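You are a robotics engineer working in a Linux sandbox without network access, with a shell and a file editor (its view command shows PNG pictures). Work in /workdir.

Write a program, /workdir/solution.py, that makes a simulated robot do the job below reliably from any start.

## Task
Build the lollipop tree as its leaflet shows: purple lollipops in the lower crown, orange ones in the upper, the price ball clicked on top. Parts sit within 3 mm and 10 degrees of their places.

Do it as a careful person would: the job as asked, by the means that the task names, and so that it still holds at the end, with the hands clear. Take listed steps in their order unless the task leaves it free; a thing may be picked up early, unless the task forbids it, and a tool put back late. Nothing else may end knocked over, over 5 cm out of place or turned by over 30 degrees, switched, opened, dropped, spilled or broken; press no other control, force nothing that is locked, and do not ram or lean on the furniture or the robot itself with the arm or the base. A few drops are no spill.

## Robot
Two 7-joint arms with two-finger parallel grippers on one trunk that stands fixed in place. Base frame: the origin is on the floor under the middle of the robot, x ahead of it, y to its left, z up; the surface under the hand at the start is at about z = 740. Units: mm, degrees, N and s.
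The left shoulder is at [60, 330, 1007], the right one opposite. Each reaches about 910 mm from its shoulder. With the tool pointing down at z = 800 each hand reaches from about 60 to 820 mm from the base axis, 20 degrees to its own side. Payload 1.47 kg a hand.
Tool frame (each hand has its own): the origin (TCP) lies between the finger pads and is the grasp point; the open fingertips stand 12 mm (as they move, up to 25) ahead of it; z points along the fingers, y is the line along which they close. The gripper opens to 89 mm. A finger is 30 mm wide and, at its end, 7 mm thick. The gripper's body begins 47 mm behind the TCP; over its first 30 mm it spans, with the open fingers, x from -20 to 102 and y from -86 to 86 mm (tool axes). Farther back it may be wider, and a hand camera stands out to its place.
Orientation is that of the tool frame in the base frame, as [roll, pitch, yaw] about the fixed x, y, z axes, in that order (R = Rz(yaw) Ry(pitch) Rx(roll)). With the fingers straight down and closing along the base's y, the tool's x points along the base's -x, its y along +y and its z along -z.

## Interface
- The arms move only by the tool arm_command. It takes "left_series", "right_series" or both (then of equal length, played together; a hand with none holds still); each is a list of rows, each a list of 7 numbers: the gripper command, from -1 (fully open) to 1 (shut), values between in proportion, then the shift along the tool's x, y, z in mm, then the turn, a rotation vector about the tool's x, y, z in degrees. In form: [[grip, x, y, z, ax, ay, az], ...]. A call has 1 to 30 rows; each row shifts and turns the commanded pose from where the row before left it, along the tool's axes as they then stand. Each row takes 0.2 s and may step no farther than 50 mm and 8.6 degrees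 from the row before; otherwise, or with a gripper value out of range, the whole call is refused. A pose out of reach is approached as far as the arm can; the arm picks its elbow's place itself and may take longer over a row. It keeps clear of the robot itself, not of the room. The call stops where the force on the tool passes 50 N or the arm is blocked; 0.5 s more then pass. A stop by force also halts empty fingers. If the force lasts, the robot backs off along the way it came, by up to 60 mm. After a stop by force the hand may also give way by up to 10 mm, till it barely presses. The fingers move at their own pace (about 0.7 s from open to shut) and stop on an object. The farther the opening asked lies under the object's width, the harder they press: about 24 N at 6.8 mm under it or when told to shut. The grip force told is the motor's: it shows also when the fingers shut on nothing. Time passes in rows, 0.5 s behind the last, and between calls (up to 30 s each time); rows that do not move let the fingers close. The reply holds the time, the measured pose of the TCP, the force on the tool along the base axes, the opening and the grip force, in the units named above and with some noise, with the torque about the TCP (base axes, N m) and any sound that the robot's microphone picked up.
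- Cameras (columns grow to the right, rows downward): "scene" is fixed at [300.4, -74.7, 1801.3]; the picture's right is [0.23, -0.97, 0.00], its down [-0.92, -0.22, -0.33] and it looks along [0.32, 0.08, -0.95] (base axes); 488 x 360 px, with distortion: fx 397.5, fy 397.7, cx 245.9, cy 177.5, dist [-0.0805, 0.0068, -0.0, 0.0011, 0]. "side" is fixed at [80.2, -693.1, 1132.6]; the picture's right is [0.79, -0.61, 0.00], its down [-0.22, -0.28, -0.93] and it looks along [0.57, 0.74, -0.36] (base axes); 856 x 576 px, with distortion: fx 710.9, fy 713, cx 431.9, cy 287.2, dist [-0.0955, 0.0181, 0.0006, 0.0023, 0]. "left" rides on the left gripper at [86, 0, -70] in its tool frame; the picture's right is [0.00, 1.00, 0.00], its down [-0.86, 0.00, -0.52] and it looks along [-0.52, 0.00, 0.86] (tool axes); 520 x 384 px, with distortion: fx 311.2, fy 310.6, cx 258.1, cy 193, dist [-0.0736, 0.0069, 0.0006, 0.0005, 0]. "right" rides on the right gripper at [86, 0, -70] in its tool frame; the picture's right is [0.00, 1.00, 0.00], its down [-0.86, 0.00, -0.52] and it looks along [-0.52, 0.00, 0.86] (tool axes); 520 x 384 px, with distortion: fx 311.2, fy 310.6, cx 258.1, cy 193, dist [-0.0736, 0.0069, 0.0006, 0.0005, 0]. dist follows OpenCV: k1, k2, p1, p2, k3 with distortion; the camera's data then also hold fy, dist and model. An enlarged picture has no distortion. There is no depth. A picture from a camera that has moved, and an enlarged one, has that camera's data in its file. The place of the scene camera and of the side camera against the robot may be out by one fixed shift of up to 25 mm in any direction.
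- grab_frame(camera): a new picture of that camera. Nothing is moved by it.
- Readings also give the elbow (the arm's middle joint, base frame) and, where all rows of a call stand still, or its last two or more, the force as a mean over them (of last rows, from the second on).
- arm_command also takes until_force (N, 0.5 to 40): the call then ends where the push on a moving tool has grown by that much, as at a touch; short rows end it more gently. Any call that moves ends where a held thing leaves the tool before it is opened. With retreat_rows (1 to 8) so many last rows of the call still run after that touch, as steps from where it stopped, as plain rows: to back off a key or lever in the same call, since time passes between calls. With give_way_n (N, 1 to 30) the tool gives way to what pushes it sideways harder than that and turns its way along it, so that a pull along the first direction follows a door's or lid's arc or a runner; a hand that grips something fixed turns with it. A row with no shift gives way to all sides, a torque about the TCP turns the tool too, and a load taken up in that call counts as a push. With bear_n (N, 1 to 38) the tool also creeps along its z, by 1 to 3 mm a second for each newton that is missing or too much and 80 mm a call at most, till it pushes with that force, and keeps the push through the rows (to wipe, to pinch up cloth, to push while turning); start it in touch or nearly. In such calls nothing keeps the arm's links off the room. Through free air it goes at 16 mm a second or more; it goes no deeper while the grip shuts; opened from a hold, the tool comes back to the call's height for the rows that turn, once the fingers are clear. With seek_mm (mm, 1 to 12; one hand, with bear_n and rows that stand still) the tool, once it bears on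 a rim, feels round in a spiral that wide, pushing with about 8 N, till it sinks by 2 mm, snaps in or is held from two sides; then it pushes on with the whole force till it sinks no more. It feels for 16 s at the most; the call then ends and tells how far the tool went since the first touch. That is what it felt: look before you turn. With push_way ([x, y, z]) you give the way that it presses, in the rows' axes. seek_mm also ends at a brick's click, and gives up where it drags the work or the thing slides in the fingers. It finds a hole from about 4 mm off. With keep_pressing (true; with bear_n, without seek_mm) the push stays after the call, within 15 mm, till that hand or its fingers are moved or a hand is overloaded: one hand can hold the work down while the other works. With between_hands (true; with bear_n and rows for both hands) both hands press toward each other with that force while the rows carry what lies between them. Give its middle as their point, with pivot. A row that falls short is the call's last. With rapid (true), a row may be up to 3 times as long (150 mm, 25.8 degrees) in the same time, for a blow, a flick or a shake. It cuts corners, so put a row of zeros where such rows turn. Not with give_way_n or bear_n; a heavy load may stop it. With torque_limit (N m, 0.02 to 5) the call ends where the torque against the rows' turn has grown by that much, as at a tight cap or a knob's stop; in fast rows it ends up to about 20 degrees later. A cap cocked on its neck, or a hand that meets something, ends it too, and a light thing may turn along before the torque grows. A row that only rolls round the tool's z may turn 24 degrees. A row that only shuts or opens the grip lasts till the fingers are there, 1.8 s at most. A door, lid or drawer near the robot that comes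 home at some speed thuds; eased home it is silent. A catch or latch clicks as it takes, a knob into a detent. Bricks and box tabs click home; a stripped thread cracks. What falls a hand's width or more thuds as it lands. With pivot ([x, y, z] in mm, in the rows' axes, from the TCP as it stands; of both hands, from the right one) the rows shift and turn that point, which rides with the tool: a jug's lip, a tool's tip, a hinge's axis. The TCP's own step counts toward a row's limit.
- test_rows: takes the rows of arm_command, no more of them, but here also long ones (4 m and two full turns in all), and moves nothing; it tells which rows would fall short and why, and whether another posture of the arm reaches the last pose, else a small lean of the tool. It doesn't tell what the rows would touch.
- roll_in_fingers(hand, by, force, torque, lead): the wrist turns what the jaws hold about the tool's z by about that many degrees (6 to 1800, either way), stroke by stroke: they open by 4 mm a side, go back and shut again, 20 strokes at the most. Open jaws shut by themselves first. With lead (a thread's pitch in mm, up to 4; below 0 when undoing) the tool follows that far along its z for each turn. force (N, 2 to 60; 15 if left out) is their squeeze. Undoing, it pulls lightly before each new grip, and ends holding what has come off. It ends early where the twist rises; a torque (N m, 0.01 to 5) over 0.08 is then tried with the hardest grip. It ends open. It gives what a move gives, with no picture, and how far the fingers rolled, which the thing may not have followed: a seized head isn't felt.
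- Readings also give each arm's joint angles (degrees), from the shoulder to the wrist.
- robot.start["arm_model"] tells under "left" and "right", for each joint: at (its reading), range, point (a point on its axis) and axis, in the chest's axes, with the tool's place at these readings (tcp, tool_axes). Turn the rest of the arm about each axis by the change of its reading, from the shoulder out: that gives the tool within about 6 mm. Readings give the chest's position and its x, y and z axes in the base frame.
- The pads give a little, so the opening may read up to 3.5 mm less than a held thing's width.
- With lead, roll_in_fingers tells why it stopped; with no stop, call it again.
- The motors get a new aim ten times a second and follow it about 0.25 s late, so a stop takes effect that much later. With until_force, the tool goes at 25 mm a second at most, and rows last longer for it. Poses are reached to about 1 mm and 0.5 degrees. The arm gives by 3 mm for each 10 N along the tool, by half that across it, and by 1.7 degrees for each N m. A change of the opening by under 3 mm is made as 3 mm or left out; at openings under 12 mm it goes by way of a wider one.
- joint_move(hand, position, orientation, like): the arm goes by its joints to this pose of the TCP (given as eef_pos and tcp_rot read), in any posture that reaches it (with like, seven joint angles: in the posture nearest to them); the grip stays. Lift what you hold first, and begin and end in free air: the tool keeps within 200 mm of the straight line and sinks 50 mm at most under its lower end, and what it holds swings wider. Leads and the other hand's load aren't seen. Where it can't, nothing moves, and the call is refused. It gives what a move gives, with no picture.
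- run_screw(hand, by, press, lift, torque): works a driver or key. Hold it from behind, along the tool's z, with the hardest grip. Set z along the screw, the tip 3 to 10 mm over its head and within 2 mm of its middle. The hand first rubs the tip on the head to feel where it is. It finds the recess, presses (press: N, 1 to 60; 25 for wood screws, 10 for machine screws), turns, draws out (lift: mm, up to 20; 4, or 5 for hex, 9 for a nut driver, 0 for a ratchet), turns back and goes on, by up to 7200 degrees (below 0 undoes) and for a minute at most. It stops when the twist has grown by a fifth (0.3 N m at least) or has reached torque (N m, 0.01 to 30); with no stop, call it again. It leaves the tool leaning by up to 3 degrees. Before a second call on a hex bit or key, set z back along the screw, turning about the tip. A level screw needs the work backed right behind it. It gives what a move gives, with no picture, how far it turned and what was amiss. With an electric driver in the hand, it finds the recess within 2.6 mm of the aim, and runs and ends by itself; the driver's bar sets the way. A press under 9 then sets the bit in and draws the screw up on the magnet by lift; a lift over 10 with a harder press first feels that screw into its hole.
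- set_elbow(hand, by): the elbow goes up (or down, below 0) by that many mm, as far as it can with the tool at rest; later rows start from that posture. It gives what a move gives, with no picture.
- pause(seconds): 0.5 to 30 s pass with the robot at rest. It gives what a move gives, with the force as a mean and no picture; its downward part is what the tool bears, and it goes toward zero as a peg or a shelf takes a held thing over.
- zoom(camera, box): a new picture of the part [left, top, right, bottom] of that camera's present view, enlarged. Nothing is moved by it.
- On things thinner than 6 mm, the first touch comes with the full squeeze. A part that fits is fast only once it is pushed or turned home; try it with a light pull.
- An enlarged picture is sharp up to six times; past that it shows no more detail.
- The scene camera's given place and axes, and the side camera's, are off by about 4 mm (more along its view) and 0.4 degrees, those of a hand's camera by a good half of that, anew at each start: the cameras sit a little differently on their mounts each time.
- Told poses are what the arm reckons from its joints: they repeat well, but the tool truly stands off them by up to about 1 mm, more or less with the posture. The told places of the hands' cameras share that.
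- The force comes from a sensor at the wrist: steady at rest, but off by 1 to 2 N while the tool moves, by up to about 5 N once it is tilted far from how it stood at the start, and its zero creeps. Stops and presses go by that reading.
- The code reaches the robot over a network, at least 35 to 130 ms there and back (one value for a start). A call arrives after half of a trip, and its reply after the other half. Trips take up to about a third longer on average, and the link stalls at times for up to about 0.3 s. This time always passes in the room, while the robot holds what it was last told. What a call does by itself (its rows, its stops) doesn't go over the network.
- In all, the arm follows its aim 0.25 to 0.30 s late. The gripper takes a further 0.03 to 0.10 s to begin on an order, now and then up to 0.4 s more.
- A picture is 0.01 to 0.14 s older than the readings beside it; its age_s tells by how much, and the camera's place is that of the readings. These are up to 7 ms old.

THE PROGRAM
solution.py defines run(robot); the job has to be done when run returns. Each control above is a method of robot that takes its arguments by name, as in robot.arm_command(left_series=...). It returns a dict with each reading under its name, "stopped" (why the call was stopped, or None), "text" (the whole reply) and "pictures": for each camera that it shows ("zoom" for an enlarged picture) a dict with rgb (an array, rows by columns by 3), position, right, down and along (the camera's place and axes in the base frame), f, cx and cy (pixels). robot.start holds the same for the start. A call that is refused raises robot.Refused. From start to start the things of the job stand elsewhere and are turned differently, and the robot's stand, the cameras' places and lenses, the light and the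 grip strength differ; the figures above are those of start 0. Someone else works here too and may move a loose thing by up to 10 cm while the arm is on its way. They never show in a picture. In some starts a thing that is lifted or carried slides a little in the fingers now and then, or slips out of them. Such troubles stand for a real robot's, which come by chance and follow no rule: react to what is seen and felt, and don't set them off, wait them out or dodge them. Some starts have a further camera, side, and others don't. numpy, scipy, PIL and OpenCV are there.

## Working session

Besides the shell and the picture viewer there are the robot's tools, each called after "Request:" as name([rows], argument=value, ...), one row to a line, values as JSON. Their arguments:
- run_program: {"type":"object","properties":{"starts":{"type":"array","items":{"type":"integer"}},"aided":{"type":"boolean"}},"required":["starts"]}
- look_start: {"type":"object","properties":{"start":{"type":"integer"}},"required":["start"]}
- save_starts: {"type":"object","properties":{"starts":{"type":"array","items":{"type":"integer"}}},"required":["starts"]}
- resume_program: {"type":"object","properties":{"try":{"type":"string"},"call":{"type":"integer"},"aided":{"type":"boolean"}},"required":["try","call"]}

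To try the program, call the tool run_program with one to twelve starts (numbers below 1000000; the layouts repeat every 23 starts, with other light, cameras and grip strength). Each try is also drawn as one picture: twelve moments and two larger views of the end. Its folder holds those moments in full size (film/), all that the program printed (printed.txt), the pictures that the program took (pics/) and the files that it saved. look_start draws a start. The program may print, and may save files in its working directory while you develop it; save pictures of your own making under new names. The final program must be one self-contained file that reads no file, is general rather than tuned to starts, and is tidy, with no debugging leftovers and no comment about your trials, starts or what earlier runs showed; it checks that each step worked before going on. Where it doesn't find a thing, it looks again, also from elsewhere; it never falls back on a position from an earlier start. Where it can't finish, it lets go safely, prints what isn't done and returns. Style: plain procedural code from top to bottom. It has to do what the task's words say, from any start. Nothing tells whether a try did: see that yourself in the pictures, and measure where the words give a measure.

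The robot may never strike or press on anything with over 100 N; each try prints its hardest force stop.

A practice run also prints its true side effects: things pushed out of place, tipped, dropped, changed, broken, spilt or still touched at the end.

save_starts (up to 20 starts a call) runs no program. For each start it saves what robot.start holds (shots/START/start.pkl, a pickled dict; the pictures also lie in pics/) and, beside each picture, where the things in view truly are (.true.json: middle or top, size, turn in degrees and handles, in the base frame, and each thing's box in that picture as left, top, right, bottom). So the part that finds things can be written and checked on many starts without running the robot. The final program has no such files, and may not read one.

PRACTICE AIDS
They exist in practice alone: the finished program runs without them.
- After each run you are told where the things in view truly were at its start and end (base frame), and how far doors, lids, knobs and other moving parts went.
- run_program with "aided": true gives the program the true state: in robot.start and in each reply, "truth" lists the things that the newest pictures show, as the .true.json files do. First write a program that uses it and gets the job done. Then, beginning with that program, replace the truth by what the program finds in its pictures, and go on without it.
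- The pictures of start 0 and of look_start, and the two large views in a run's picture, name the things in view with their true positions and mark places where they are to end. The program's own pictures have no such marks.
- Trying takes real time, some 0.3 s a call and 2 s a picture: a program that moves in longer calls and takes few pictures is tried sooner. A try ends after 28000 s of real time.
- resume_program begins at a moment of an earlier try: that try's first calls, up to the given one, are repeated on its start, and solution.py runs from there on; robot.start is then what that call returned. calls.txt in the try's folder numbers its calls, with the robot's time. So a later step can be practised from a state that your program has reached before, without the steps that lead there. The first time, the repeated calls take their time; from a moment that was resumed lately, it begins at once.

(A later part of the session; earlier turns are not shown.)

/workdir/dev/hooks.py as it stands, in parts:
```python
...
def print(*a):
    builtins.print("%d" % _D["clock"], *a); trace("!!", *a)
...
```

Request:
run_program(starts=[29,30,31,32,33,34,35,36,37,39,40,90])

```text
start 29: the program ran to its end; ended at 748 s after 521 calls; force stops 0; side effects: none; picture: runs/028_start29/film.png
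truly, at the start (base frame, mm): black tree stand middle [541.0, 53.0, 817.0], turned 85.0 degrees; wide crown middle [780.0, 446.0, 761.0], turned 60.0 degrees; lollipop middle [474.0, 408.0, 748.0], turned -11.0 degrees; lollipop middle [753.0, 220.0, 748.0], turned 163.0 degrees; lollipop middle [729.0, 338.0, 748.0], turned 100.0 degrees; lollipop middle [395.0, -68.0, 748.0], turned -6.0 degrees; lollipop middle [728.0, -150.0, 748.0], turned -1.0 degrees; narrow crown middle [687.0, 32.0, 761.0], turned -60.0 degrees; lollipop middle [699.0, 257.0, 748.0], turned 2.0 degrees; lollipop middle [626.0, 252.0, 748.0], turned 43.0 degrees; lollipop middle [602.0, -325.0, 748.0], turned -15.0 degrees; lollipop middle [657.0, -103.0, 748.0], turned -172.0 degrees; lollipop middle [370.0, -204.0, 748.0], turned 142.0 degrees; white spacer middle [437.0, 301.0, 755.0], turned -96.0 degrees; red price ball middle [606.0, -234.0, 764.0], turned 98.0 degrees; wooden lollipop rack middle [540.0, -185.0, 756.0], turned -90.0 degrees
truly, at the end (base frame, mm): black tree stand middle [541.0, 53.0, 817.0], turned 85.0 degrees; wide crown middle [542.0, 57.0, 781.0], turned 81.0 degrees; lollipop middle [500.0, 11.0, 805.0], turned 29.0 degrees; lollipop middle [551.0, 111.0, 805.0], turned 111.0 degrees; lollipop middle [489.0, 80.0, 805.0], turned -43.0 degrees; lollipop middle [569.0, 0.0, 805.0], turned 141.0 degrees; lollipop middle [600.0, 62.0, 805.0], turned 173.0 degrees; narrow crown middle [539.0, 53.0, 853.0], turned 11.0 degrees; lollipop middle [568.0, 82.0, 883.0], turned -23.0 degrees; lollipop middle [537.0, 14.0, 883.0], turned -2.0 degrees; lollipop middle [503.0, 46.0, 883.0], turned 70.0 degrees; lollipop middle [577.0, 37.0, 883.0], turned -154.0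 degrees; lollipop middle [523.0, 88.0, 883.0], turned -24.0 degrees; white spacer middle [542.0, 53.0, 817.0], turned 11.0 degrees; red price ball middle [541.0, 53.0, 906.0], turned 116.0 degrees; wooden lollipop rack middle [525.0, 294.0, 756.0], turned -84.0 degrees
The tree is built.

start 30: the program ran to its end; ended at 702 s after 516 calls; force stops 0; side effects: none; picture: runs/028_start30/film.png
truly, at the start (base frame, mm): black tree stand middle [493.0, 111.0, 817.0], turned -177.0 degrees; wide crown middle [716.0, 287.0, 761.0], turned -148.0 degrees; lollipop middle [406.0, 381.0, 748.0], turned 45.0 degrees; lollipop middle [656.0, 129.0, 748.0], turned 35.0 degrees; lollipop middle [406.0, 292.0, 748.0], turned 94.0 degrees; lollipop middle [652.0, -73.0, 748.0], turned 8.0 degrees; lollipop middle [793.0, -67.0, 748.0], turned -111.0 degrees; narrow crown middle [784.0, 157.0, 761.0], turned -105.0 degrees; lollipop middle [387.0, 402.0, 748.0], turned 68.0 degrees; lollipop middle [501.0, -35.0, 748.0], turned 39.0 degrees; lollipop middle [761.0, 43.0, 748.0], turned 165.0 degrees; lollipop middle [661.0, 24.0, 748.0], turned 70.0 degrees; lollipop middle [669.0, -195.0, 748.0], turned 15.0 degrees; white spacer middle [716.0, 409.0, 755.0], turned -8.0 degrees; red price ball middle [714.0, -333.0, 764.0], turned -71.0 degrees; wooden lollipop rack middle [590.0, 355.0, 756.0], turned -90.0 degrees
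truly, at the end (base frame, mm): black tree stand middle [493.0, 111.0, 817.0], turned -177.0 degrees; wide crown middle [493.0, 107.0, 781.0], turned -105.0 degrees; lollipop middle [473.0, 167.0, 805.0], turned -85.0 degrees; lollipop middle [543.0, 79.0, 805.0], turned -49.0 degrees; lollipop middle [539.0, 149.0, 805.0], turned 10.0 degrees; lollipop middle [435.0, 108.0, 805.0], turned -161.0 degrees; lollipop middle [479.0, 54.0, 805.0], turned -50.0 degrees; narrow crown middle [495.0, 114.0, 853.0], turned -110.0 degrees; lollipop middle [507.0, 148.0, 883.0], turned 83.0 degrees; lollipop middle [533.0, 109.0, 883.0], turned -51.0 degrees; lollipop middle [463.0, 136.0, 883.0], turned 168.0 degrees; lollipop middle [461.0, 89.0, 883.0], turned -179.0 degrees; lollipop middle [504.0, 73.0, 883.0], turned 79.0 degrees; white spacer middle [494.0, 112.0, 817.0], turned -33.0 degrees; red price ball middle [493.0, 111.0, 906.0], turned -160.0 degrees; thick gum packet middle [591.0, -541.0, 758.0], turned 0.0 degrees
The tree is built.

start 31: the program ran to its end; ended at 939 s after 610 calls; force stops 0; side effects: none; picture: runs/028_start31/film.png
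truly, at the start (base frame, mm): black tree stand middle [602.0, 43.0, 817.0], turned -92.0 degrees; wide crown middle [720.0, 256.0, 761.0], turned -90.0 degrees; lollipop middle [711.0, 333.0, 748.0], turned -81.0 degrees; lollipop middle [389.0, 304.0, 748.0], turned -56.0 degrees; lollipop middle [742.0, 169.0, 748.0], turned -12.0 degrees; lollipop middle [893.0, -328.0, 748.0], turned -136.0 degrees; lollipop middle [753.0, -93.0, 748.0], turned -89.0 degrees; narrow crown middle [392.0, -66.0, 761.0], turned -72.0 degrees; lollipop middle [652.0, 174.0, 748.0], turned -52.0 degrees; lollipop middle [733.0, 410.0, 748.0], turned 150.0 degrees; lollipop middle [455.0, -287.0, 748.0], turned -161.0 degrees; lollipop middle [762.0, 49.0, 748.0], turned 93.0 degrees; lollipop middle [448.0, -187.0, 748.0], turned 69.0 degrees; white spacer middle [531.0, 448.0, 755.0], turned 105.0 degrees; red price ball middle [658.0, -317.0, 764.0], turned 99.0 degrees; wooden lollipop rack middle [590.0, 305.0, 756.0], turned -90.0 degrees
truly, at the end (base frame, mm): black tree stand middle [602.0, 43.0, 817.0], turned -92.0 degrees; wide crown middle [602.0, 39.0, 781.0], turned -93.0 degrees; lollipop middle [639.0, 89.0, 805.0], turned 22.0 degrees; lollipop middle [658.0, 22.0, 805.0], turned 143.0 degrees; lollipop middle [546.0, 27.0, 805.0], turned 31.0 degrees; lollipop middle [570.0, 93.0, 805.0], turned -171.0 degrees; lollipop middle [600.0, -16.0, 805.0], turned 58.0 degrees; narrow crown middle [605.0, 44.0, 853.0], turned -166.0 degrees; lollipop middle [577.0, 13.0, 883.0], turned 108.0 degrees; lollipop middle [605.0, 83.0, 883.0], turned -9.0 degrees; lollipop middle [640.0, 53.0, 883.0], turned -12.0 degrees; lollipop middle [566.0, 58.0, 883.0], turned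 -140.0 degrees; lollipop middle [623.0, 10.0, 883.0], turned -153.0 degrees; white spacer middle [602.0, 43.0, 817.0], turned -21.0 degrees; red price ball middle [602.0, 43.0, 906.0], turned 137.0 degrees; wooden lollipop rack middle [590.0, 305.0, 756.0], turned -90.0 degrees
Trying again: the orange lollipop can't be taken as planned
Trying again: the orange lollipop can't be taken as planned
Trying again: the right arm finds no clear way
The tree is built.

start 32: the program ran to its end; ended at 724 s after 516 calls; force stops 0; side effects: none; picture: runs/028_start32/film.png
truly, at the start (base frame, mm): black tree stand middle [413.0, 157.0, 817.0], turned -142.0 degrees; wide crown middle [677.0, 315.0, 761.0], turned 86.0 degrees; lollipop middle [355.0, 518.0, 748.0], turned 101.0 degrees; lollipop middle [759.0, 190.0, 748.0], turned 172.0 degrees; lollipop middle [680.0, -40.0, 748.0], turned 62.0 degrees; lollipop middle [329.0, -26.0, 748.0], turned 73.0 degrees; lollipop middle [583.0, 189.0, 748.0], turned -106.0 degrees; narrow crown middle [698.0, 214.0, 761.0], turned -2.0 degrees; lollipop middle [730.0, 484.0, 748.0], turned 2.0 degrees; lollipop middle [639.0, 103.0, 748.0], turned -107.0 degrees; lollipop middle [424.0, -156.0, 748.0], turned 93.0 degrees; lollipop middle [599.0, -181.0, 748.0], turned 19.0 degrees; lollipop middle [795.0, -155.0, 748.0], turned -66.0 degrees; white spacer middle [638.0, 397.0, 755.0], turned 142.0 degrees; red price ball middle [455.0, -13.0, 764.0], turned 153.0 degrees; wooden lollipop rack middle [540.0, -85.0, 756.0], turned -90.0 degrees
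truly, at the end (base frame, mm): black tree stand middle [412.0, 157.0, 817.0], turned -142.0 degrees; wide crown middle [417.0, 158.0, 781.0], turned 4.0 degrees; lollipop middle [435.0, 103.0, 805.0], turned 167.0 degrees; lollipop middle [363.0, 188.0, 805.0], turned -8.0 degrees; lollipop middle [368.0, 119.0, 805.0], turned -156.0 degrees; lollipop middle [427.0, 215.0, 805.0], turned -133.0 degrees; lollipop middle [472.0, 161.0, 805.0], turned 168.0 degrees; narrow crown middle [410.0, 157.0, 853.0], turned 2.0 degrees; lollipop middle [444.0, 181.0, 883.0], turned -47.0 degrees; lollipop middle [373.0, 156.0, 883.0], turned 138.0 degrees; lollipop middle [399.0, 194.0, 883.0], turned -163.0 degrees; lollipop middle [402.0, 120.0, 883.0], turned -149.0 degrees; lollipop middle [445.0, 135.0, 883.0], turned -129.0 degrees; white spacer middle [413.0, 157.0, 817.0], turned 75.0 degrees; red price ball middle [412.0, 157.0, 906.0], turned 166.0 degrees; thick gum packet middle [541.0, -491.0, 758.0], turned 0.0 degrees
The tree is built.

start 33: the program ran to its end; ended at 696 s after 508 calls; force stops 0; side effects: none; picture: runs/028_start33/film.png
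truly, at the start (base frame, mm): black tree stand middle [704.0, -62.0, 817.0], turned 94.0 degrees; wide crown middle [653.0, 423.0, 761.0], turned 46.0 degrees; lollipop middle [624.0, 82.0, 748.0], turned -56.0 degrees; lollipop middle [367.0, 311.0, 748.0], turned -40.0 degrees; lollipop middle [420.0, -27.0, 748.0], turned 28.0 degrees; lollipop middle [350.0, -285.0, 748.0], turned -145.0 degrees; lollipop middle [651.0, -244.0, 748.0], turned -25.0 degrees; narrow crown middle [754.0, -315.0, 761.0], turned 1.0 degrees; lollipop middle [652.0, 239.0, 748.0], turned 22.0 degrees; lollipop middle [590.0, -36.0, 748.0], turned -137.0 degrees; lollipop middle [467.0, 57.0, 748.0], turned 164.0 degrees; lollipop middle [739.0, -203.0, 748.0], turned -5.0 degrees; lollipop middle [754.0, -453.0, 748.0], turned 117.0 degrees; white spacer middle [372.0, 120.0, 755.0], turned 45.0 degrees; red price ball middle [501.0, -86.0, 764.0], turned 152.0 degrees; wooden lollipop rack middle [540.0, 205.0, 756.0], turned -90.0 degrees
truly, at the end (base frame, mm): black tree stand middle [704.0, -62.0, 817.0], turned 94.0 degrees; wide crown middle [702.0, -66.0, 781.0], turned -121.0 degrees; lollipop middle [759.0, -39.0, 805.0], turned 38.0 degrees; lollipop middle [647.0, -48.0, 805.0], turned 148.0 degrees; lollipop middle [743.0, -107.0, 805.0], turned 115.0 degrees; lollipop middle [674.0, -113.0, 805.0], turned 88.0 degrees; lollipop middle [700.0, -3.0, 805.0], turned 79.0 degrees; narrow crown middle [702.0, -63.0, 853.0], turned 23.0 degrees; lollipop middle [708.0, -101.0, 883.0], turned 6.0 degrees; lollipop middle [743.0, -72.0, 883.0], turned 82.0 degrees; lollipop middle [679.0, -32.0, 883.0], turned -11.0 degrees; lollipop middle [725.0, -28.0, 883.0],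 turned 144.0 degrees; lollipop middle [668.0, -77.0, 883.0], turned 126.0 degrees; white spacer middle [705.0, -62.0, 817.0], turned -49.0 degrees; red price ball middle [704.0, -62.0, 906.0], turned 169.0 degrees; wooden lollipop rack middle [540.0, 205.0, 756.0], turned -90.0 degrees
The tree is built.

start 34: the program ran to its end; ended at 870 s after 622 calls; force stops 0; side effects: none; picture: runs/028_start34/film.png
truly, at the start (base frame, mm): black tree stand middle [613.0, -49.0, 817.0], turned 120.0 degrees; wide crown middle [676.0, 158.0, 761.0], turned -1.0 degrees; lollipop middle [744.0, 274.0, 748.0], turned 164.0 degrees; lollipop middle [756.0, 62.0, 748.0], turned -11.0 degrees; lollipop middle [453.0, 82.0, 748.0], turned -144.0 degrees; lollipop middle [592.0, -276.0, 764.0], turned -21.0 degrees; lollipop middle [749.0, -201.0, 748.0], turned 13.0 degrees; narrow crown middle [655.0, -214.0, 761.0], turned -27.0 degrees; lollipop middle [399.0, 365.0, 748.0], turned -162.0 degrees; lollipop middle [590.0, 149.0, 748.0], turned 9.0 degrees; lollipop middle [480.0, -395.0, 748.0], turned 4.0 degrees; lollipop middle [452.0, -94.0, 748.0], turned 117.0 degrees; lollipop middle [389.0, -215.0, 748.0], turned 141.0 degrees; white spacer middle [670.0, 313.0, 755.0], turned 30.0 degrees; red price ball middle [422.0, -344.0, 764.0], turned 48.0 degrees; wooden lollipop rack middle [540.0, -285.0, 756.0], turned -90.0 degrees
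truly, at the end (base frame, mm): black tree stand middle [614.0, -49.0, 817.0], turned 120.0 degrees; wide crown middle [612.0, -45.0, 781.0], turned 120.0 degrees; lollipop middle [608.0, -107.0, 805.0], turned 100.0 degrees; lollipop middle [556.0, -61.0, 805.0], turned -18.0 degrees; lollipop middle [668.0, -73.0, 805.0], turned -174.0 degrees; lollipop middle [654.0, -5.0, 805.0], turned 142.0 degrees; lollipop middle [585.0, 3.0, 805.0], turned 65.0 degrees; narrow crown middle [611.0, -48.0, 853.0], turned -24.0 degrees; lollipop middle [653.0, -41.0, 883.0], turned 105.0 degrees; lollipop middle [578.0, -33.0, 883.0], turned 120.0 degrees; lollipop middle [618.0, -10.0, 883.0], turned 34.0 degrees; lollipop middle [588.0, -78.0, 883.0], turned -172.0 degrees; lollipop middle [634.0, -83.0, 883.0], turned 52.0 degrees; white spacer middle [614.0, -49.0, 817.0], turned -24.0 degrees; red price ball middle [614.0, -49.0, 906.0], turned 72.0 degrees; wooden lollipop rack middle [540.0, 205.0, 756.0], turned -90.0 degrees
Trying again: the narrow crown slipped out of the fingers
The tree is built.

start 35: the program ran to its end; ended at 779 s after 554 calls; force stops 0; side effects: none; picture: runs/028_start35/film.png
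truly, at the start (base frame, mm): black tree stand middle [543.0, -37.0, 817.0], turned -130.0 degrees; wide crown middle [711.0, -16.0, 761.0], turned -170.0 degrees; lollipop middle [329.0, 122.0, 748.0], turned -51.0 degrees; lollipop middle [473.0, 299.0, 748.0], turned -2.0 degrees; lollipop middle [600.0, 181.0, 748.0], turned 168.0 degrees; lollipop middle [712.0, -299.0, 748.0], turned 55.0 degrees; lollipop middle [343.0, -128.0, 748.0], turned -22.0 degrees; narrow crown middle [717.0, -195.0, 761.0], turned -57.0 degrees; lollipop middle [692.0, 341.0, 748.0], turned -130.0 degrees; lollipop middle [775.0, 286.0, 748.0], turned -176.0 degrees; lollipop middle [434.0, -390.0, 748.0], turned -44.0 degrees; lollipop middle [423.0, -265.0, 748.0], turned -46.0 degrees; lollipop middle [834.0, -348.0, 748.0], turned 152.0 degrees; white spacer middle [699.0, 73.0, 755.0], turned 142.0 degrees; red price ball middle [702.0, -111.0, 764.0], turned -86.0 degrees; wooden lollipop rack middle [540.0, -285.0, 756.0], turned -90.0 degrees
truly, at the end (base frame, mm): black tree stand middle [543.0, -37.0, 817.0], turned -130.0 degrees; wide crown middle [541.0, -40.0, 781.0], turned -129.0 degrees; lollipop middle [576.0, -87.0, 805.0], turned 108.0 degrees; lollipop middle [600.0, -21.0, 805.0], turned 31.0 degrees; lollipop middle [547.0, 22.0, 805.0], turned 153.0 degrees; lollipop middle [488.0, -16.0, 805.0], turned 32.0 degrees; lollipop middle [507.0, -83.0, 805.0], turned 107.0 degrees; narrow crown middle [542.0, -35.0, 853.0], turned -57.0 degrees; lollipop middle [568.0, -6.0, 883.0], turned -34.0 degrees; lollipop middle [522.0, -4.0, 883.0], turned -18.0 degrees; lollipop middle [542.0, -76.0, 883.0], turned 0.0 degrees; lollipop middle [580.0, -51.0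, 883.0], turned 64.0 degrees; lollipop middle [506.0, -47.0, 883.0], turned 146.0 degrees; white spacer middle [544.0, -37.0, 817.0], turned -57.0 degrees; red price ball middle [543.0, -37.0, 906.0], turned -88.0 degrees; wooden lollipop rack middle [540.0, 205.0, 756.0], turned -90.0 degrees
Trying again: the fingers didn't close on the wide crown
Trying again: the wide crown isn't where it was
The tree is built.

start 36: the program ran to its end; ended at 746 s after 536 calls; force stops 0; side effects: none; picture: runs/028_start36/film.png
truly, at the start (base frame, mm): black tree stand middle [542.0, -15.0, 817.0], turned -179.0 degrees; wide crown middle [736.0, 255.0, 761.0], turned 65.0 degrees; lollipop middle [473.0, 153.0, 748.0], turned -114.0 degrees; lollipop middle [549.0, 431.0, 748.0], turned -49.0 degrees; lollipop middle [510.0, 237.0, 748.0], turned 179.0 degrees; lollipop middle [459.0, -276.0, 748.0], turned -11.0 degrees; lollipop middle [697.0, -48.0, 748.0], turned -81.0 degrees; narrow crown middle [744.0, -179.0, 761.0], turned 86.0 degrees; lollipop middle [712.0, 41.0, 748.0], turned 123.0 degrees; lollipop middle [695.0, 116.0, 748.0], turned -153.0 degrees; lollipop middle [742.0, -85.0, 748.0], turned -31.0 degrees; lollipop middle [805.0, -367.0, 748.0], turned -163.0 degrees; lollipop middle [413.0, -89.0, 748.0], turned 36.0 degrees; white spacer middle [795.0, 35.0, 755.0], turned 79.0 degrees; red price ball middle [716.0, -256.0, 764.0], turned 121.0 degrees; wooden lollipop rack middle [590.0, 255.0, 756.0], turned -90.0 degrees
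truly, at the end (base frame, mm): black tree stand middle [542.0, -15.0, 817.0], turned -179.0 degrees; wide crown middle [539.0, -15.0, 781.0], turned -179.0 degrees; lollipop middle [592.0, -48.0, 805.0], turned 116.0 degrees; lollipop middle [590.0, 21.0, 805.0], turned 53.0 degrees; lollipop middle [526.0, -71.0, 805.0], turned 89.0 degrees; lollipop middle [523.0, 41.0, 805.0], turned 94.0 degrees; lollipop middle [484.0, -16.0, 805.0], turned -14.0 degrees; narrow crown middle [543.0, -17.0, 853.0], turned 102.0 degrees; lollipop middle [513.0, 12.0, 883.0], turned 47.0 degrees; lollipop middle [551.0, -53.0, 883.0], turned 18.0 degrees; lollipop middle [558.0, 22.0, 883.0], turned 5.0 degrees; lollipop middle [508.0, -34.0, 883.0], turned -154.0 degrees; lollipop middle [581.0, -19.0, 883.0], turned 90.0 degrees; white spacer middle [543.0, -15.0, 817.0], turned 109.0 degrees; red price ball middle [542.0, -15.0, 906.0], turned 143.0 degrees; wooden lollipop rack middle [590.0, 255.0, 756.0], turned -90.0 degrees
Trying again: the purple lollipop can't be taken as planned
The tree is built.

start 37: the program ran to its end; ended at 775 s after 533 calls; force stops 0; side effects: none; picture: runs/028_start37/film.png
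truly, at the start (base frame, mm): black tree stand middle [663.0, 75.0, 817.0], turned -106.0 degrees; wide crown middle [706.0, 239.0, 761.0], turned 157.0 degrees; lollipop middle [600.0, 512.0, 748.0], turned -42.0 degrees; lollipop middle [452.0, -30.0, 748.0], turned 146.0 degrees; lollipop middle [620.0, 386.0, 748.0], turned 23.0 degrees; lollipop middle [652.0, -84.0, 748.0], turned 134.0 degrees; lollipop middle [672.0, -341.0, 748.0], turned -42.0 degrees; narrow crown middle [335.0, -174.0, 761.0], turned -20.0 degrees; lollipop middle [749.0, 380.0, 748.0], turned 90.0 degrees; lollipop middle [509.0, 48.0, 748.0], turned 101.0 degrees; lollipop middle [419.0, 140.0, 748.0], turned 104.0 degrees; lollipop middle [453.0, -208.0, 748.0], turned 133.0 degrees; lollipop middle [450.0, -110.0, 748.0], turned 80.0 degrees; white spacer middle [507.0, 110.0, 755.0], turned 119.0 degrees; red price ball middle [834.0, -264.0, 764.0], turned 44.0 degrees; wooden lollipop rack middle [540.0, -185.0, 756.0], turned -90.0 degrees
truly, at the end (base frame, mm): black tree stand middle [663.0, 75.0, 817.0], turned -106.0 degrees; wide crown middle [659.0, 75.0, 781.0], turned -180.0 degrees; lollipop middle [711.0, 110.0, 805.0], turned 6.0 degrees; lollipop middle [711.0, 40.0, 805.0], turned 174.0 degrees; lollipop middle [645.0, 19.0, 805.0], turned 102.0 degrees; lollipop middle [604.0, 75.0, 805.0], turned 165.0 degrees; lollipop middle [644.0, 131.0, 805.0], turned 124.0 degrees; narrow crown middle [661.0, 73.0, 853.0], turned 37.0 degrees; lollipop middle [632.0, 51.0, 883.0], turned 151.0 degrees; lollipop middle [631.0, 97.0, 883.0], turned 79.0 degrees; lollipop middle [703.0, 76.0, 883.0], turned 95.0 degrees; lollipop middle [676.0, 38.0, 883.0], turned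 135.0 degrees; lollipop middle [675.0, 113.0, 883.0], turned -12.0 degrees; white spacer middle [663.0, 75.0, 817.0], turned 36.0 degrees; red price ball middle [663.0, 75.0, 906.0], turned 81.0 degrees; wooden lollipop rack middle [540.0, 305.0, 756.0], turned -90.0 degrees
The tree is built.

start 39: the program ran to its end; ended at 695 s after 510 calls; force stops 0; side effects: none; picture: runs/028_start39/film.png
truly, at the start (base frame, mm): black tree stand middle [620.0, 122.0, 817.0], turned -89.0 degrees; wide crown middle [695.0, 339.0, 761.0], turned 137.0 degrees; lollipop middle [385.0, 225.0, 748.0], turned -75.0 degrees; lollipop middle [494.0, 143.0, 748.0], turned 156.0 degrees; lollipop middle [389.0, 492.0, 748.0], turned 102.0 degrees; lollipop middle [438.0, 13.0, 748.0], turned -73.0 degrees; lollipop middle [689.0, -118.0, 748.0], turned -25.0 degrees; narrow crown middle [633.0, -18.0, 761.0], turned 41.0 degrees; lollipop middle [470.0, 204.0, 748.0], turned 14.0 degrees; lollipop middle [629.0, 559.0, 748.0], turned 82.0 degrees; lollipop middle [748.0, 114.0, 748.0], turned -19.0 degrees; lollipop middle [379.0, -187.0, 748.0], turned 108.0 degrees; lollipop middle [435.0, -88.0, 748.0], turned 152.0 degrees; white spacer middle [673.0, 228.0, 755.0], turned 56.0 degrees; red price ball middle [627.0, -127.0, 764.0], turned -94.0 degrees; wooden lollipop rack middle [540.0, 355.0, 756.0], turned -90.0 degrees
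truly, at the end (base frame, mm): black tree stand middle [620.0, 122.0, 817.0], turned -89.0 degrees; wide crown middle [618.0, 125.0, 781.0], turned 127.0 degrees; lollipop middle [621.0, 62.0, 805.0], turned 120.0 degrees; lollipop middle [565.0, 102.0, 805.0], turned 34.0 degrees; lollipop middle [655.0, 169.0, 805.0], turned 39.0 degrees; lollipop middle [677.0, 103.0, 805.0], turned 147.0 degrees; lollipop middle [585.0, 169.0, 805.0], turned 97.0 degrees; narrow crown middle [619.0, 119.0, 853.0], turned 52.0 degrees; lollipop middle [658.0, 133.0, 883.0], turned -2.0 degrees; lollipop middle [622.0, 161.0, 883.0], turned 176.0 degrees; lollipop middle [643.0, 89.0, 883.0], turned 137.0 degrees; lollipop middle [584.0, 135.0, 883.0], turned 113.0 degrees; lollipop middle [596.0, 91.0, 883.0], turned 137.0 degrees; white spacer middle [621.0, 121.0, 817.0], turned 55.0 degrees; red price ball middle [620.0, 122.0, 906.0], turned -78.0 degrees; thick gum packet middle [541.0, -541.0, 758.0], turned 0.0 degrees
The tree is built.

start 40: the program ran to its end; ended at 748 s after 535 calls; force stops 0; side effects: none; picture: runs/028_start40/film.png
truly, at the start (base frame, mm): black tree stand middle [668.0, 107.0, 817.0], turned -12.0 degrees; wide crown middle [375.0, 214.0, 761.0], turned -167.0 degrees; lollipop middle [751.0, 292.0, 748.0], turned 154.0 degrees; lollipop middle [506.0, 186.0, 748.0], turned -52.0 degrees; lollipop middle [801.0, 185.0, 748.0], turned 44.0 degrees; lollipop middle [473.0, 54.0, 748.0], turned 150.0 degrees; lollipop middle [903.0, -209.0, 748.0], turned -132.0 degrees; narrow crown middle [721.0, -47.0, 761.0], turned -57.0 degrees; lollipop middle [680.0, 550.0, 748.0], turned -43.0 degrees; lollipop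 middle [663.0, 267.0, 748.0], turned 173.0 degrees; lollipop middle [427.0, -60.0, 748.0], turned 89.0 degrees; lollipop middle [473.0, -201.0, 748.0], turned 148.0 degrees; lollipop middle [488.0, -336.0, 748.0], turned 100.0 degrees; white spacer middle [753.0, 424.0, 755.0], turned 92.0 degrees; red price ball middle [797.0, -129.0, 757.0], turned 148.0 degrees; wooden lollipop rack middle [590.0, 355.0, 756.0], turned -90.0 degrees
truly, at the end (base frame, mm): black tree stand middle [668.0, 107.0, 817.0], turned -12.0 degrees; wide crown middle [669.0, 103.0, 781.0], turned -84.0 degrees; lollipop middle [629.0, 151.0, 805.0], turned -33.0 degrees; lollipop middle [699.0, 158.0, 805.0], turned 44.0 degrees; lollipop middle [614.0, 84.0, 805.0], turned -127.0 degrees; lollipop middle [726.0, 95.0, 805.0], turned 138.0 degrees; lollipop middle [674.0, 48.0, 805.0], turned 80.0 degrees; narrow crown middle [666.0, 108.0, 853.0], turned -12.0 degrees; lollipop middle [664.0, 146.0, 883.0], turned -10.0 degrees; lollipop middle [695.0, 78.0, 883.0], turned 145.0 degrees; lollipop middle [705.0, 123.0, 883.0], turned 119.0 degrees; lollipop middle [649.0, 73.0, 883.0], turned 134.0 degrees; lollipop middle [630.0, 116.0, 883.0], turned 56.0 degrees; white spacer middle [668.0, 107.0, 817.0], turned -12.0 degrees; red price ball middle [668.0, 107.0, 906.0], turned 35.0 degrees; thick gum packet middle [591.0, -541.0, 758.0], turned 0.0 degrees
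Trying again: the wide crown isn't seen in its seat
The tree is built.

start 90: the program ran to its end; ended at 861 s after 610 calls; force stops 0; side effects: none; picture: runs/028_start90/film.png
truly, at the start (base frame, mm): black tree stand middle [475.0, 3.0, 817.0], turned -59.0 degrees; wide crown middle [720.0, 20.0, 761.0], turned 4.0 degrees; lollipop middle [626.0, 426.0, 748.0], turned 67.0 degrees; lollipop middle [651.0, 353.0, 748.0], turned -44.0 degrees; lollipop middle [762.0, 333.0, 748.0], turned -152.0 degrees; lollipop middle [436.0, -344.0, 748.0], turned -79.0 degrees; lollipop middle [616.0, -66.0, 748.0], turned 29.0 degrees; narrow crown middle [696.0, -223.0, 761.0], turned 36.0 degrees; lollipop middle [407.0, 142.0, 748.0], turned -156.0 degrees; lollipop middle [715.0, 159.0, 748.0], turned 172.0 degrees; lollipop middle [496.0, -356.0, 766.0], turned 87.0 degrees; lollipop middle [855.0, -242.0, 748.0], turned 134.0 degrees; lollipop middle [428.0, -190.0, 748.0], turned -179.0 degrees; white spacer middle [387.0, 278.0, 755.0], turned 87.0 degrees; red price ball middle [552.0, -418.0, 764.0], turned 93.0 degrees; wooden lollipop rack middle [540.0, 255.0, 756.0], turned -90.0 degrees
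truly, at the end (base frame, mm): black tree stand middle [475.0, 3.0, 817.0], turned -59.0 degrees; wide crown middle [479.0, 4.0, 781.0], turned 12.0 degrees; lollipop middle [435.0, -40.0, 805.0], turned 78.0 degrees; lollipop middle [421.0, 27.0, 805.0], turned 159.0 degrees; lollipop middle [533.0, 15.0, 805.0], turned -4.0 degrees; lollipop middle [504.0, -48.0, 805.0], turned 150.0 degrees; lollipop middle [482.0, 62.0, 805.0], turned 29.0 degrees; narrow crown middle [478.0, 2.0, 853.0], turned 156.0 degrees; lollipop middle [511.0, -13.0, 883.0], turned 71.0 degrees; lollipop middle [471.0, -36.0, 883.0], turned -1.0 degrees; lollipop middle [502.0, 33.0, 883.0], turned 133.0 degrees; lollipop middle [437.0, -5.0, 883.0], turned 154.0 degrees; lollipop middle [456.0, 37.0, 883.0], turned 91.0 degrees; white spacer middle [475.0, 3.0, 817.0], turned -60.0 degrees; red price ball middle [475.0, 3.0, 906.0], turned -145.0 degrees; wooden lollipop rack middle [540.0, 255.0, 756.0], turned -90.0 degrees
Trying again: the price ball slipped out of the fingers
The tree is built.
```

```bash
cd /workdir; ls runs/028_start34 runs/028_start34/film; ls pics | head -40
```

```text
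runs/028_start34:
calls.txt
film
film.png
pics
printed.txt
solution.py

runs/028_start34/film:
00_0s.png
01_34s.png
02_70s.png
03_99s.png
04_144s.png
05_203s.png
06_284s.png
07_398s.png
08_550s.png
09_646s.png
10_759s.png
11_870s.png
a.png
b.png
m_scene.png
```

View /workdir/runs/028_start34/film.png

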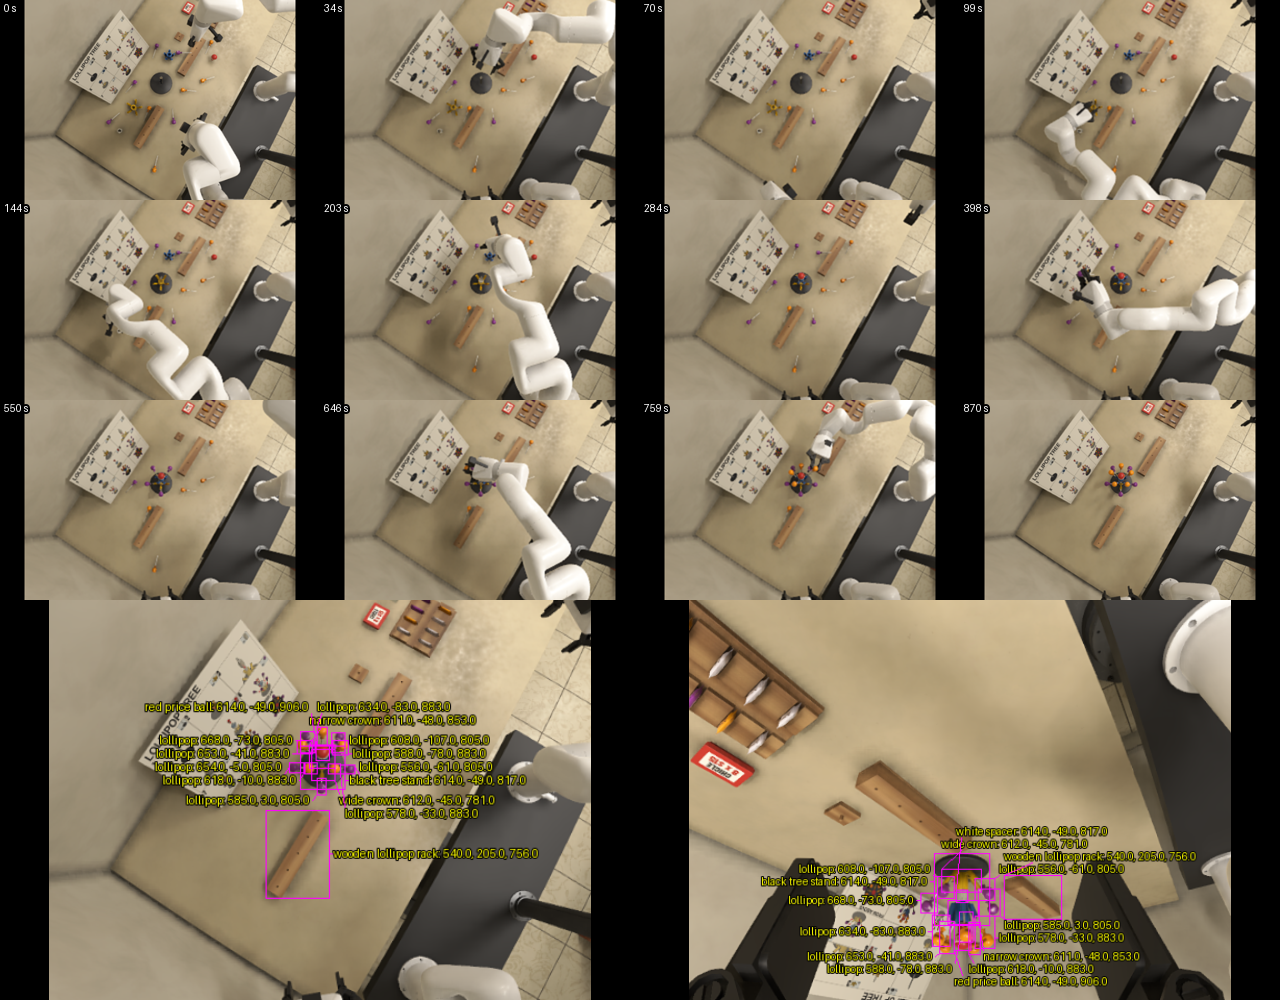

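```bash
cd /workdir && python3 - <<'E'
import numpy as np
# start: stand xy, stand yaw, wide yaw, narrow yaw, spacer (x,y,yaw), ball xy, purple xy, orange xy
D={
29:((541,53),85,81,11,(542,53,11),(541,53),[(500,11),(551,111),(489,80),(569,0),(600,62)],[(568,82),(537,14),(503,46),(577,37),(523,88)]),
30:((493,111),-177,-105,-110,(494,112,-33),(493,111),[(473,167),(543,79),(539,149),(435,108),(479,54)],[(507,148),(533,109),(463,136),(461,89),(504,73)]),
31:((602,43),-92,-93,-166,(602,43,-21),(602,43),[(639,89),(658,22),(546,27),(570,93),(600,-16)],[(577,13),(605,83),(640,53),(566,58),(623,10)]),
32:((412,157),-142,4,2,(413,157,75),(412,157),[(435,103),(363,188),(368,119),(427,215),(472,161)],[(444,181),(373,156),(399,194),(402,120),(445,135)]),
33:((704,-62),94,-121,23,(705,-62,-49),(704,-62),[(759,-39),(647,-48),(743,-107),(674,-113),(700,-3)],[(708,-101),(743,-72),(679,-32),(725,-28),(668,-77)]),
34:((614,-49),120,120,-24,(614,-49,-24),(614,-49),[(608,-107),(556,-61),(668,-73),(654,-5),(585,3)],[(653,-41),(578,-33),(618,-10),(588,-78),(634,-83)]),
35:((543,-37),-130,-129,-57,(544,-37,-57),(543,-37),[(576,-87),(600,-21),(547,22),(488,-16),(507,-83)],[(568,-6),(522,-4),(542,-76),(580,-51),(506,-47)]),
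36:((542,-15),-179,-179,102,(543,-15,109),(542,-15),[(592,-48),(590,21),(526,-71),(523,41),(484,-16)],[(513,12),(551,-53),(558,22),(508,-34),(581,-19)]),
37:((663,75),-106,-180,37,(663,75,36),(663,75),[(711,110),(711,40),(645,19),(604,75),(644,131)],[(632,51),(631,97),(703,76),(676,38),(675,113)]),
39:((620,122),-89,127,52,(621,121,55),(620,122),[(621,62),(565,102),(655,169),(677,103),(585,169)],[(658,133),(622,161),(643,89),(584,135),(596,91)]),
40:((668,107),-12,-84,-12,(668,107,-12),(668,107),[(629,151),(699,158),(614,84),(726,95),(674,48)],[(664,146),(695,78),(705,123),(649,73),(630,116)]),
90:((475,3),-59,12,156,(475,3,-60),(475,3),[(435,-40),(421,27),(533,15),(504,-48),(482,62)],[(511,-13),(471,-36),(502,33),(437,-5),(456,37)]),
}
w=lambda a:(a+36)%72-36
for s,(c,sy,wy,ny,sp,b,P,O) in D.items():
    c=np.array(c,float);out=[]
    for pts,r,yaw,off in ((P,58.8,wy,0),(O,39.3,ny,36)):
        d=np.array(pts)-c
        for ref in (yaw,sy):
            az=np.radians(ref+off+72*np.arange(5)); ideal=r*np.c_[np.cos(az),np.sin(az)]
            out.append(np.linalg.norm(d[:,None]-ideal,axis=-1).min(1).max())
    print(s,'turn wide/narrow/spacer',w(wy-sy),w(ny-sy),w(sp[2]-sy),'spacer %.1f ball %.1f'%(np.linalg.norm(sp[:2]-c),np.linalg.norm(b-c)),'purple vs crown %.1f vs stand %.1f; orange vs crown %.1f vs stand %.1f'%tuple(out))
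E
for s in 31 34 35 40 90; do echo == $s; cat runs/028_start$s/printed.txt | tail -5; done; head -5 runs/028_start40/calls.txt; grep -il 'thud' runs/028_start*/calls.txt
```

```text
29 turn wide/narrow/spacer -4 -2 -2 spacer 1.0 ball 0.0 purple vs crown 1.4 vs stand 4.9; orange vs crown 1.2 vs stand 2.6
30 turn wide/narrow/spacer 0 -5 0 spacer 1.4 ball 0.0 purple vs crown 1.5 vs stand 1.5; orange vs crown 1.3 vs stand 4.7
31 turn wide/narrow/spacer -1 -2 -1 spacer 0.0 ball 0.0 purple vs crown 1.1 vs stand 1.5; orange vs crown 0.8 vs stand 1.8
32 turn wide/narrow/spacer 2 0 1 spacer 1.0 ball 0.0 purple vs crown 1.3 vs stand 3.1; orange vs crown 1.1 vs stand 1.1
33 turn wide/narrow/spacer 1 1 1 spacer 1.0 ball 0.0 purple vs crown 1.2 vs stand 1.6; orange vs crown 1.4 vs stand 1.3
34 turn wide/narrow/spacer 0 0 0 spacer 0.0 ball 0.0 purple vs crown 1.1 vs stand 1.1; orange vs crown 0.6 vs stand 0.6
35 turn wide/narrow/spacer 1 1 1 spacer 1.0 ball 0.0 purple vs crown 1.2 vs stand 2.0; orange vs crown 1.1 vs stand 1.8
36 turn wide/narrow/spacer 0 -7 0 spacer 1.0 ball 0.0 purple vs crown 2.0 vs stand 2.0; orange vs crown 1.1 vs stand 5.5
37 turn wide/narrow/spacer -2 -1 -2 spacer 0.0 ball 0.0 purple vs crown 0.8 vs stand 2.2; orange vs crown 0.8 vs stand 1.2
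39 turn wide/narrow/spacer 0 -3 0 spacer 1.4 ball 0.0 purple vs crown 2.0 vs stand 2.0; orange vs crown 1.1 vs stand 2.7
40 turn wide/narrow/spacer 0 0 0 spacer 0.0 ball 0.0 purple vs crown 1.6 vs stand 1.6; orange vs crown 1.1 vs stand 1.1
90 turn wide/narrow/spacer -1 -1 -1 spacer 0.0 ball 0.0 purple vs crown 1.0 vs stand 2.0; orange vs crown 1.1 vs stand 1.3
== 31
Trying again: the orange lollipop can't be taken as planned
Trying again: the orange lollipop can't be taken as planned
Trying again: the right arm finds no clear way
The tree is built.
== 34
Trying again: the narrow crown slipped out of the fingers
The tree is built.
== 35
Trying again: the fingers didn't close on the wide crown
Trying again: the wide crown isn't where it was
The tree is built.
== 40
Trying again: the wide crown isn't seen in its seat
The tree is built.
== 90
Trying again: the price ball slipped out of the fingers
The tree is built.
1 1.6 s arm_command
2 3.8 s joint_move
3 6.0 s joint_move
4 8.1 s joint_move
5 10.7 s joint_move
```

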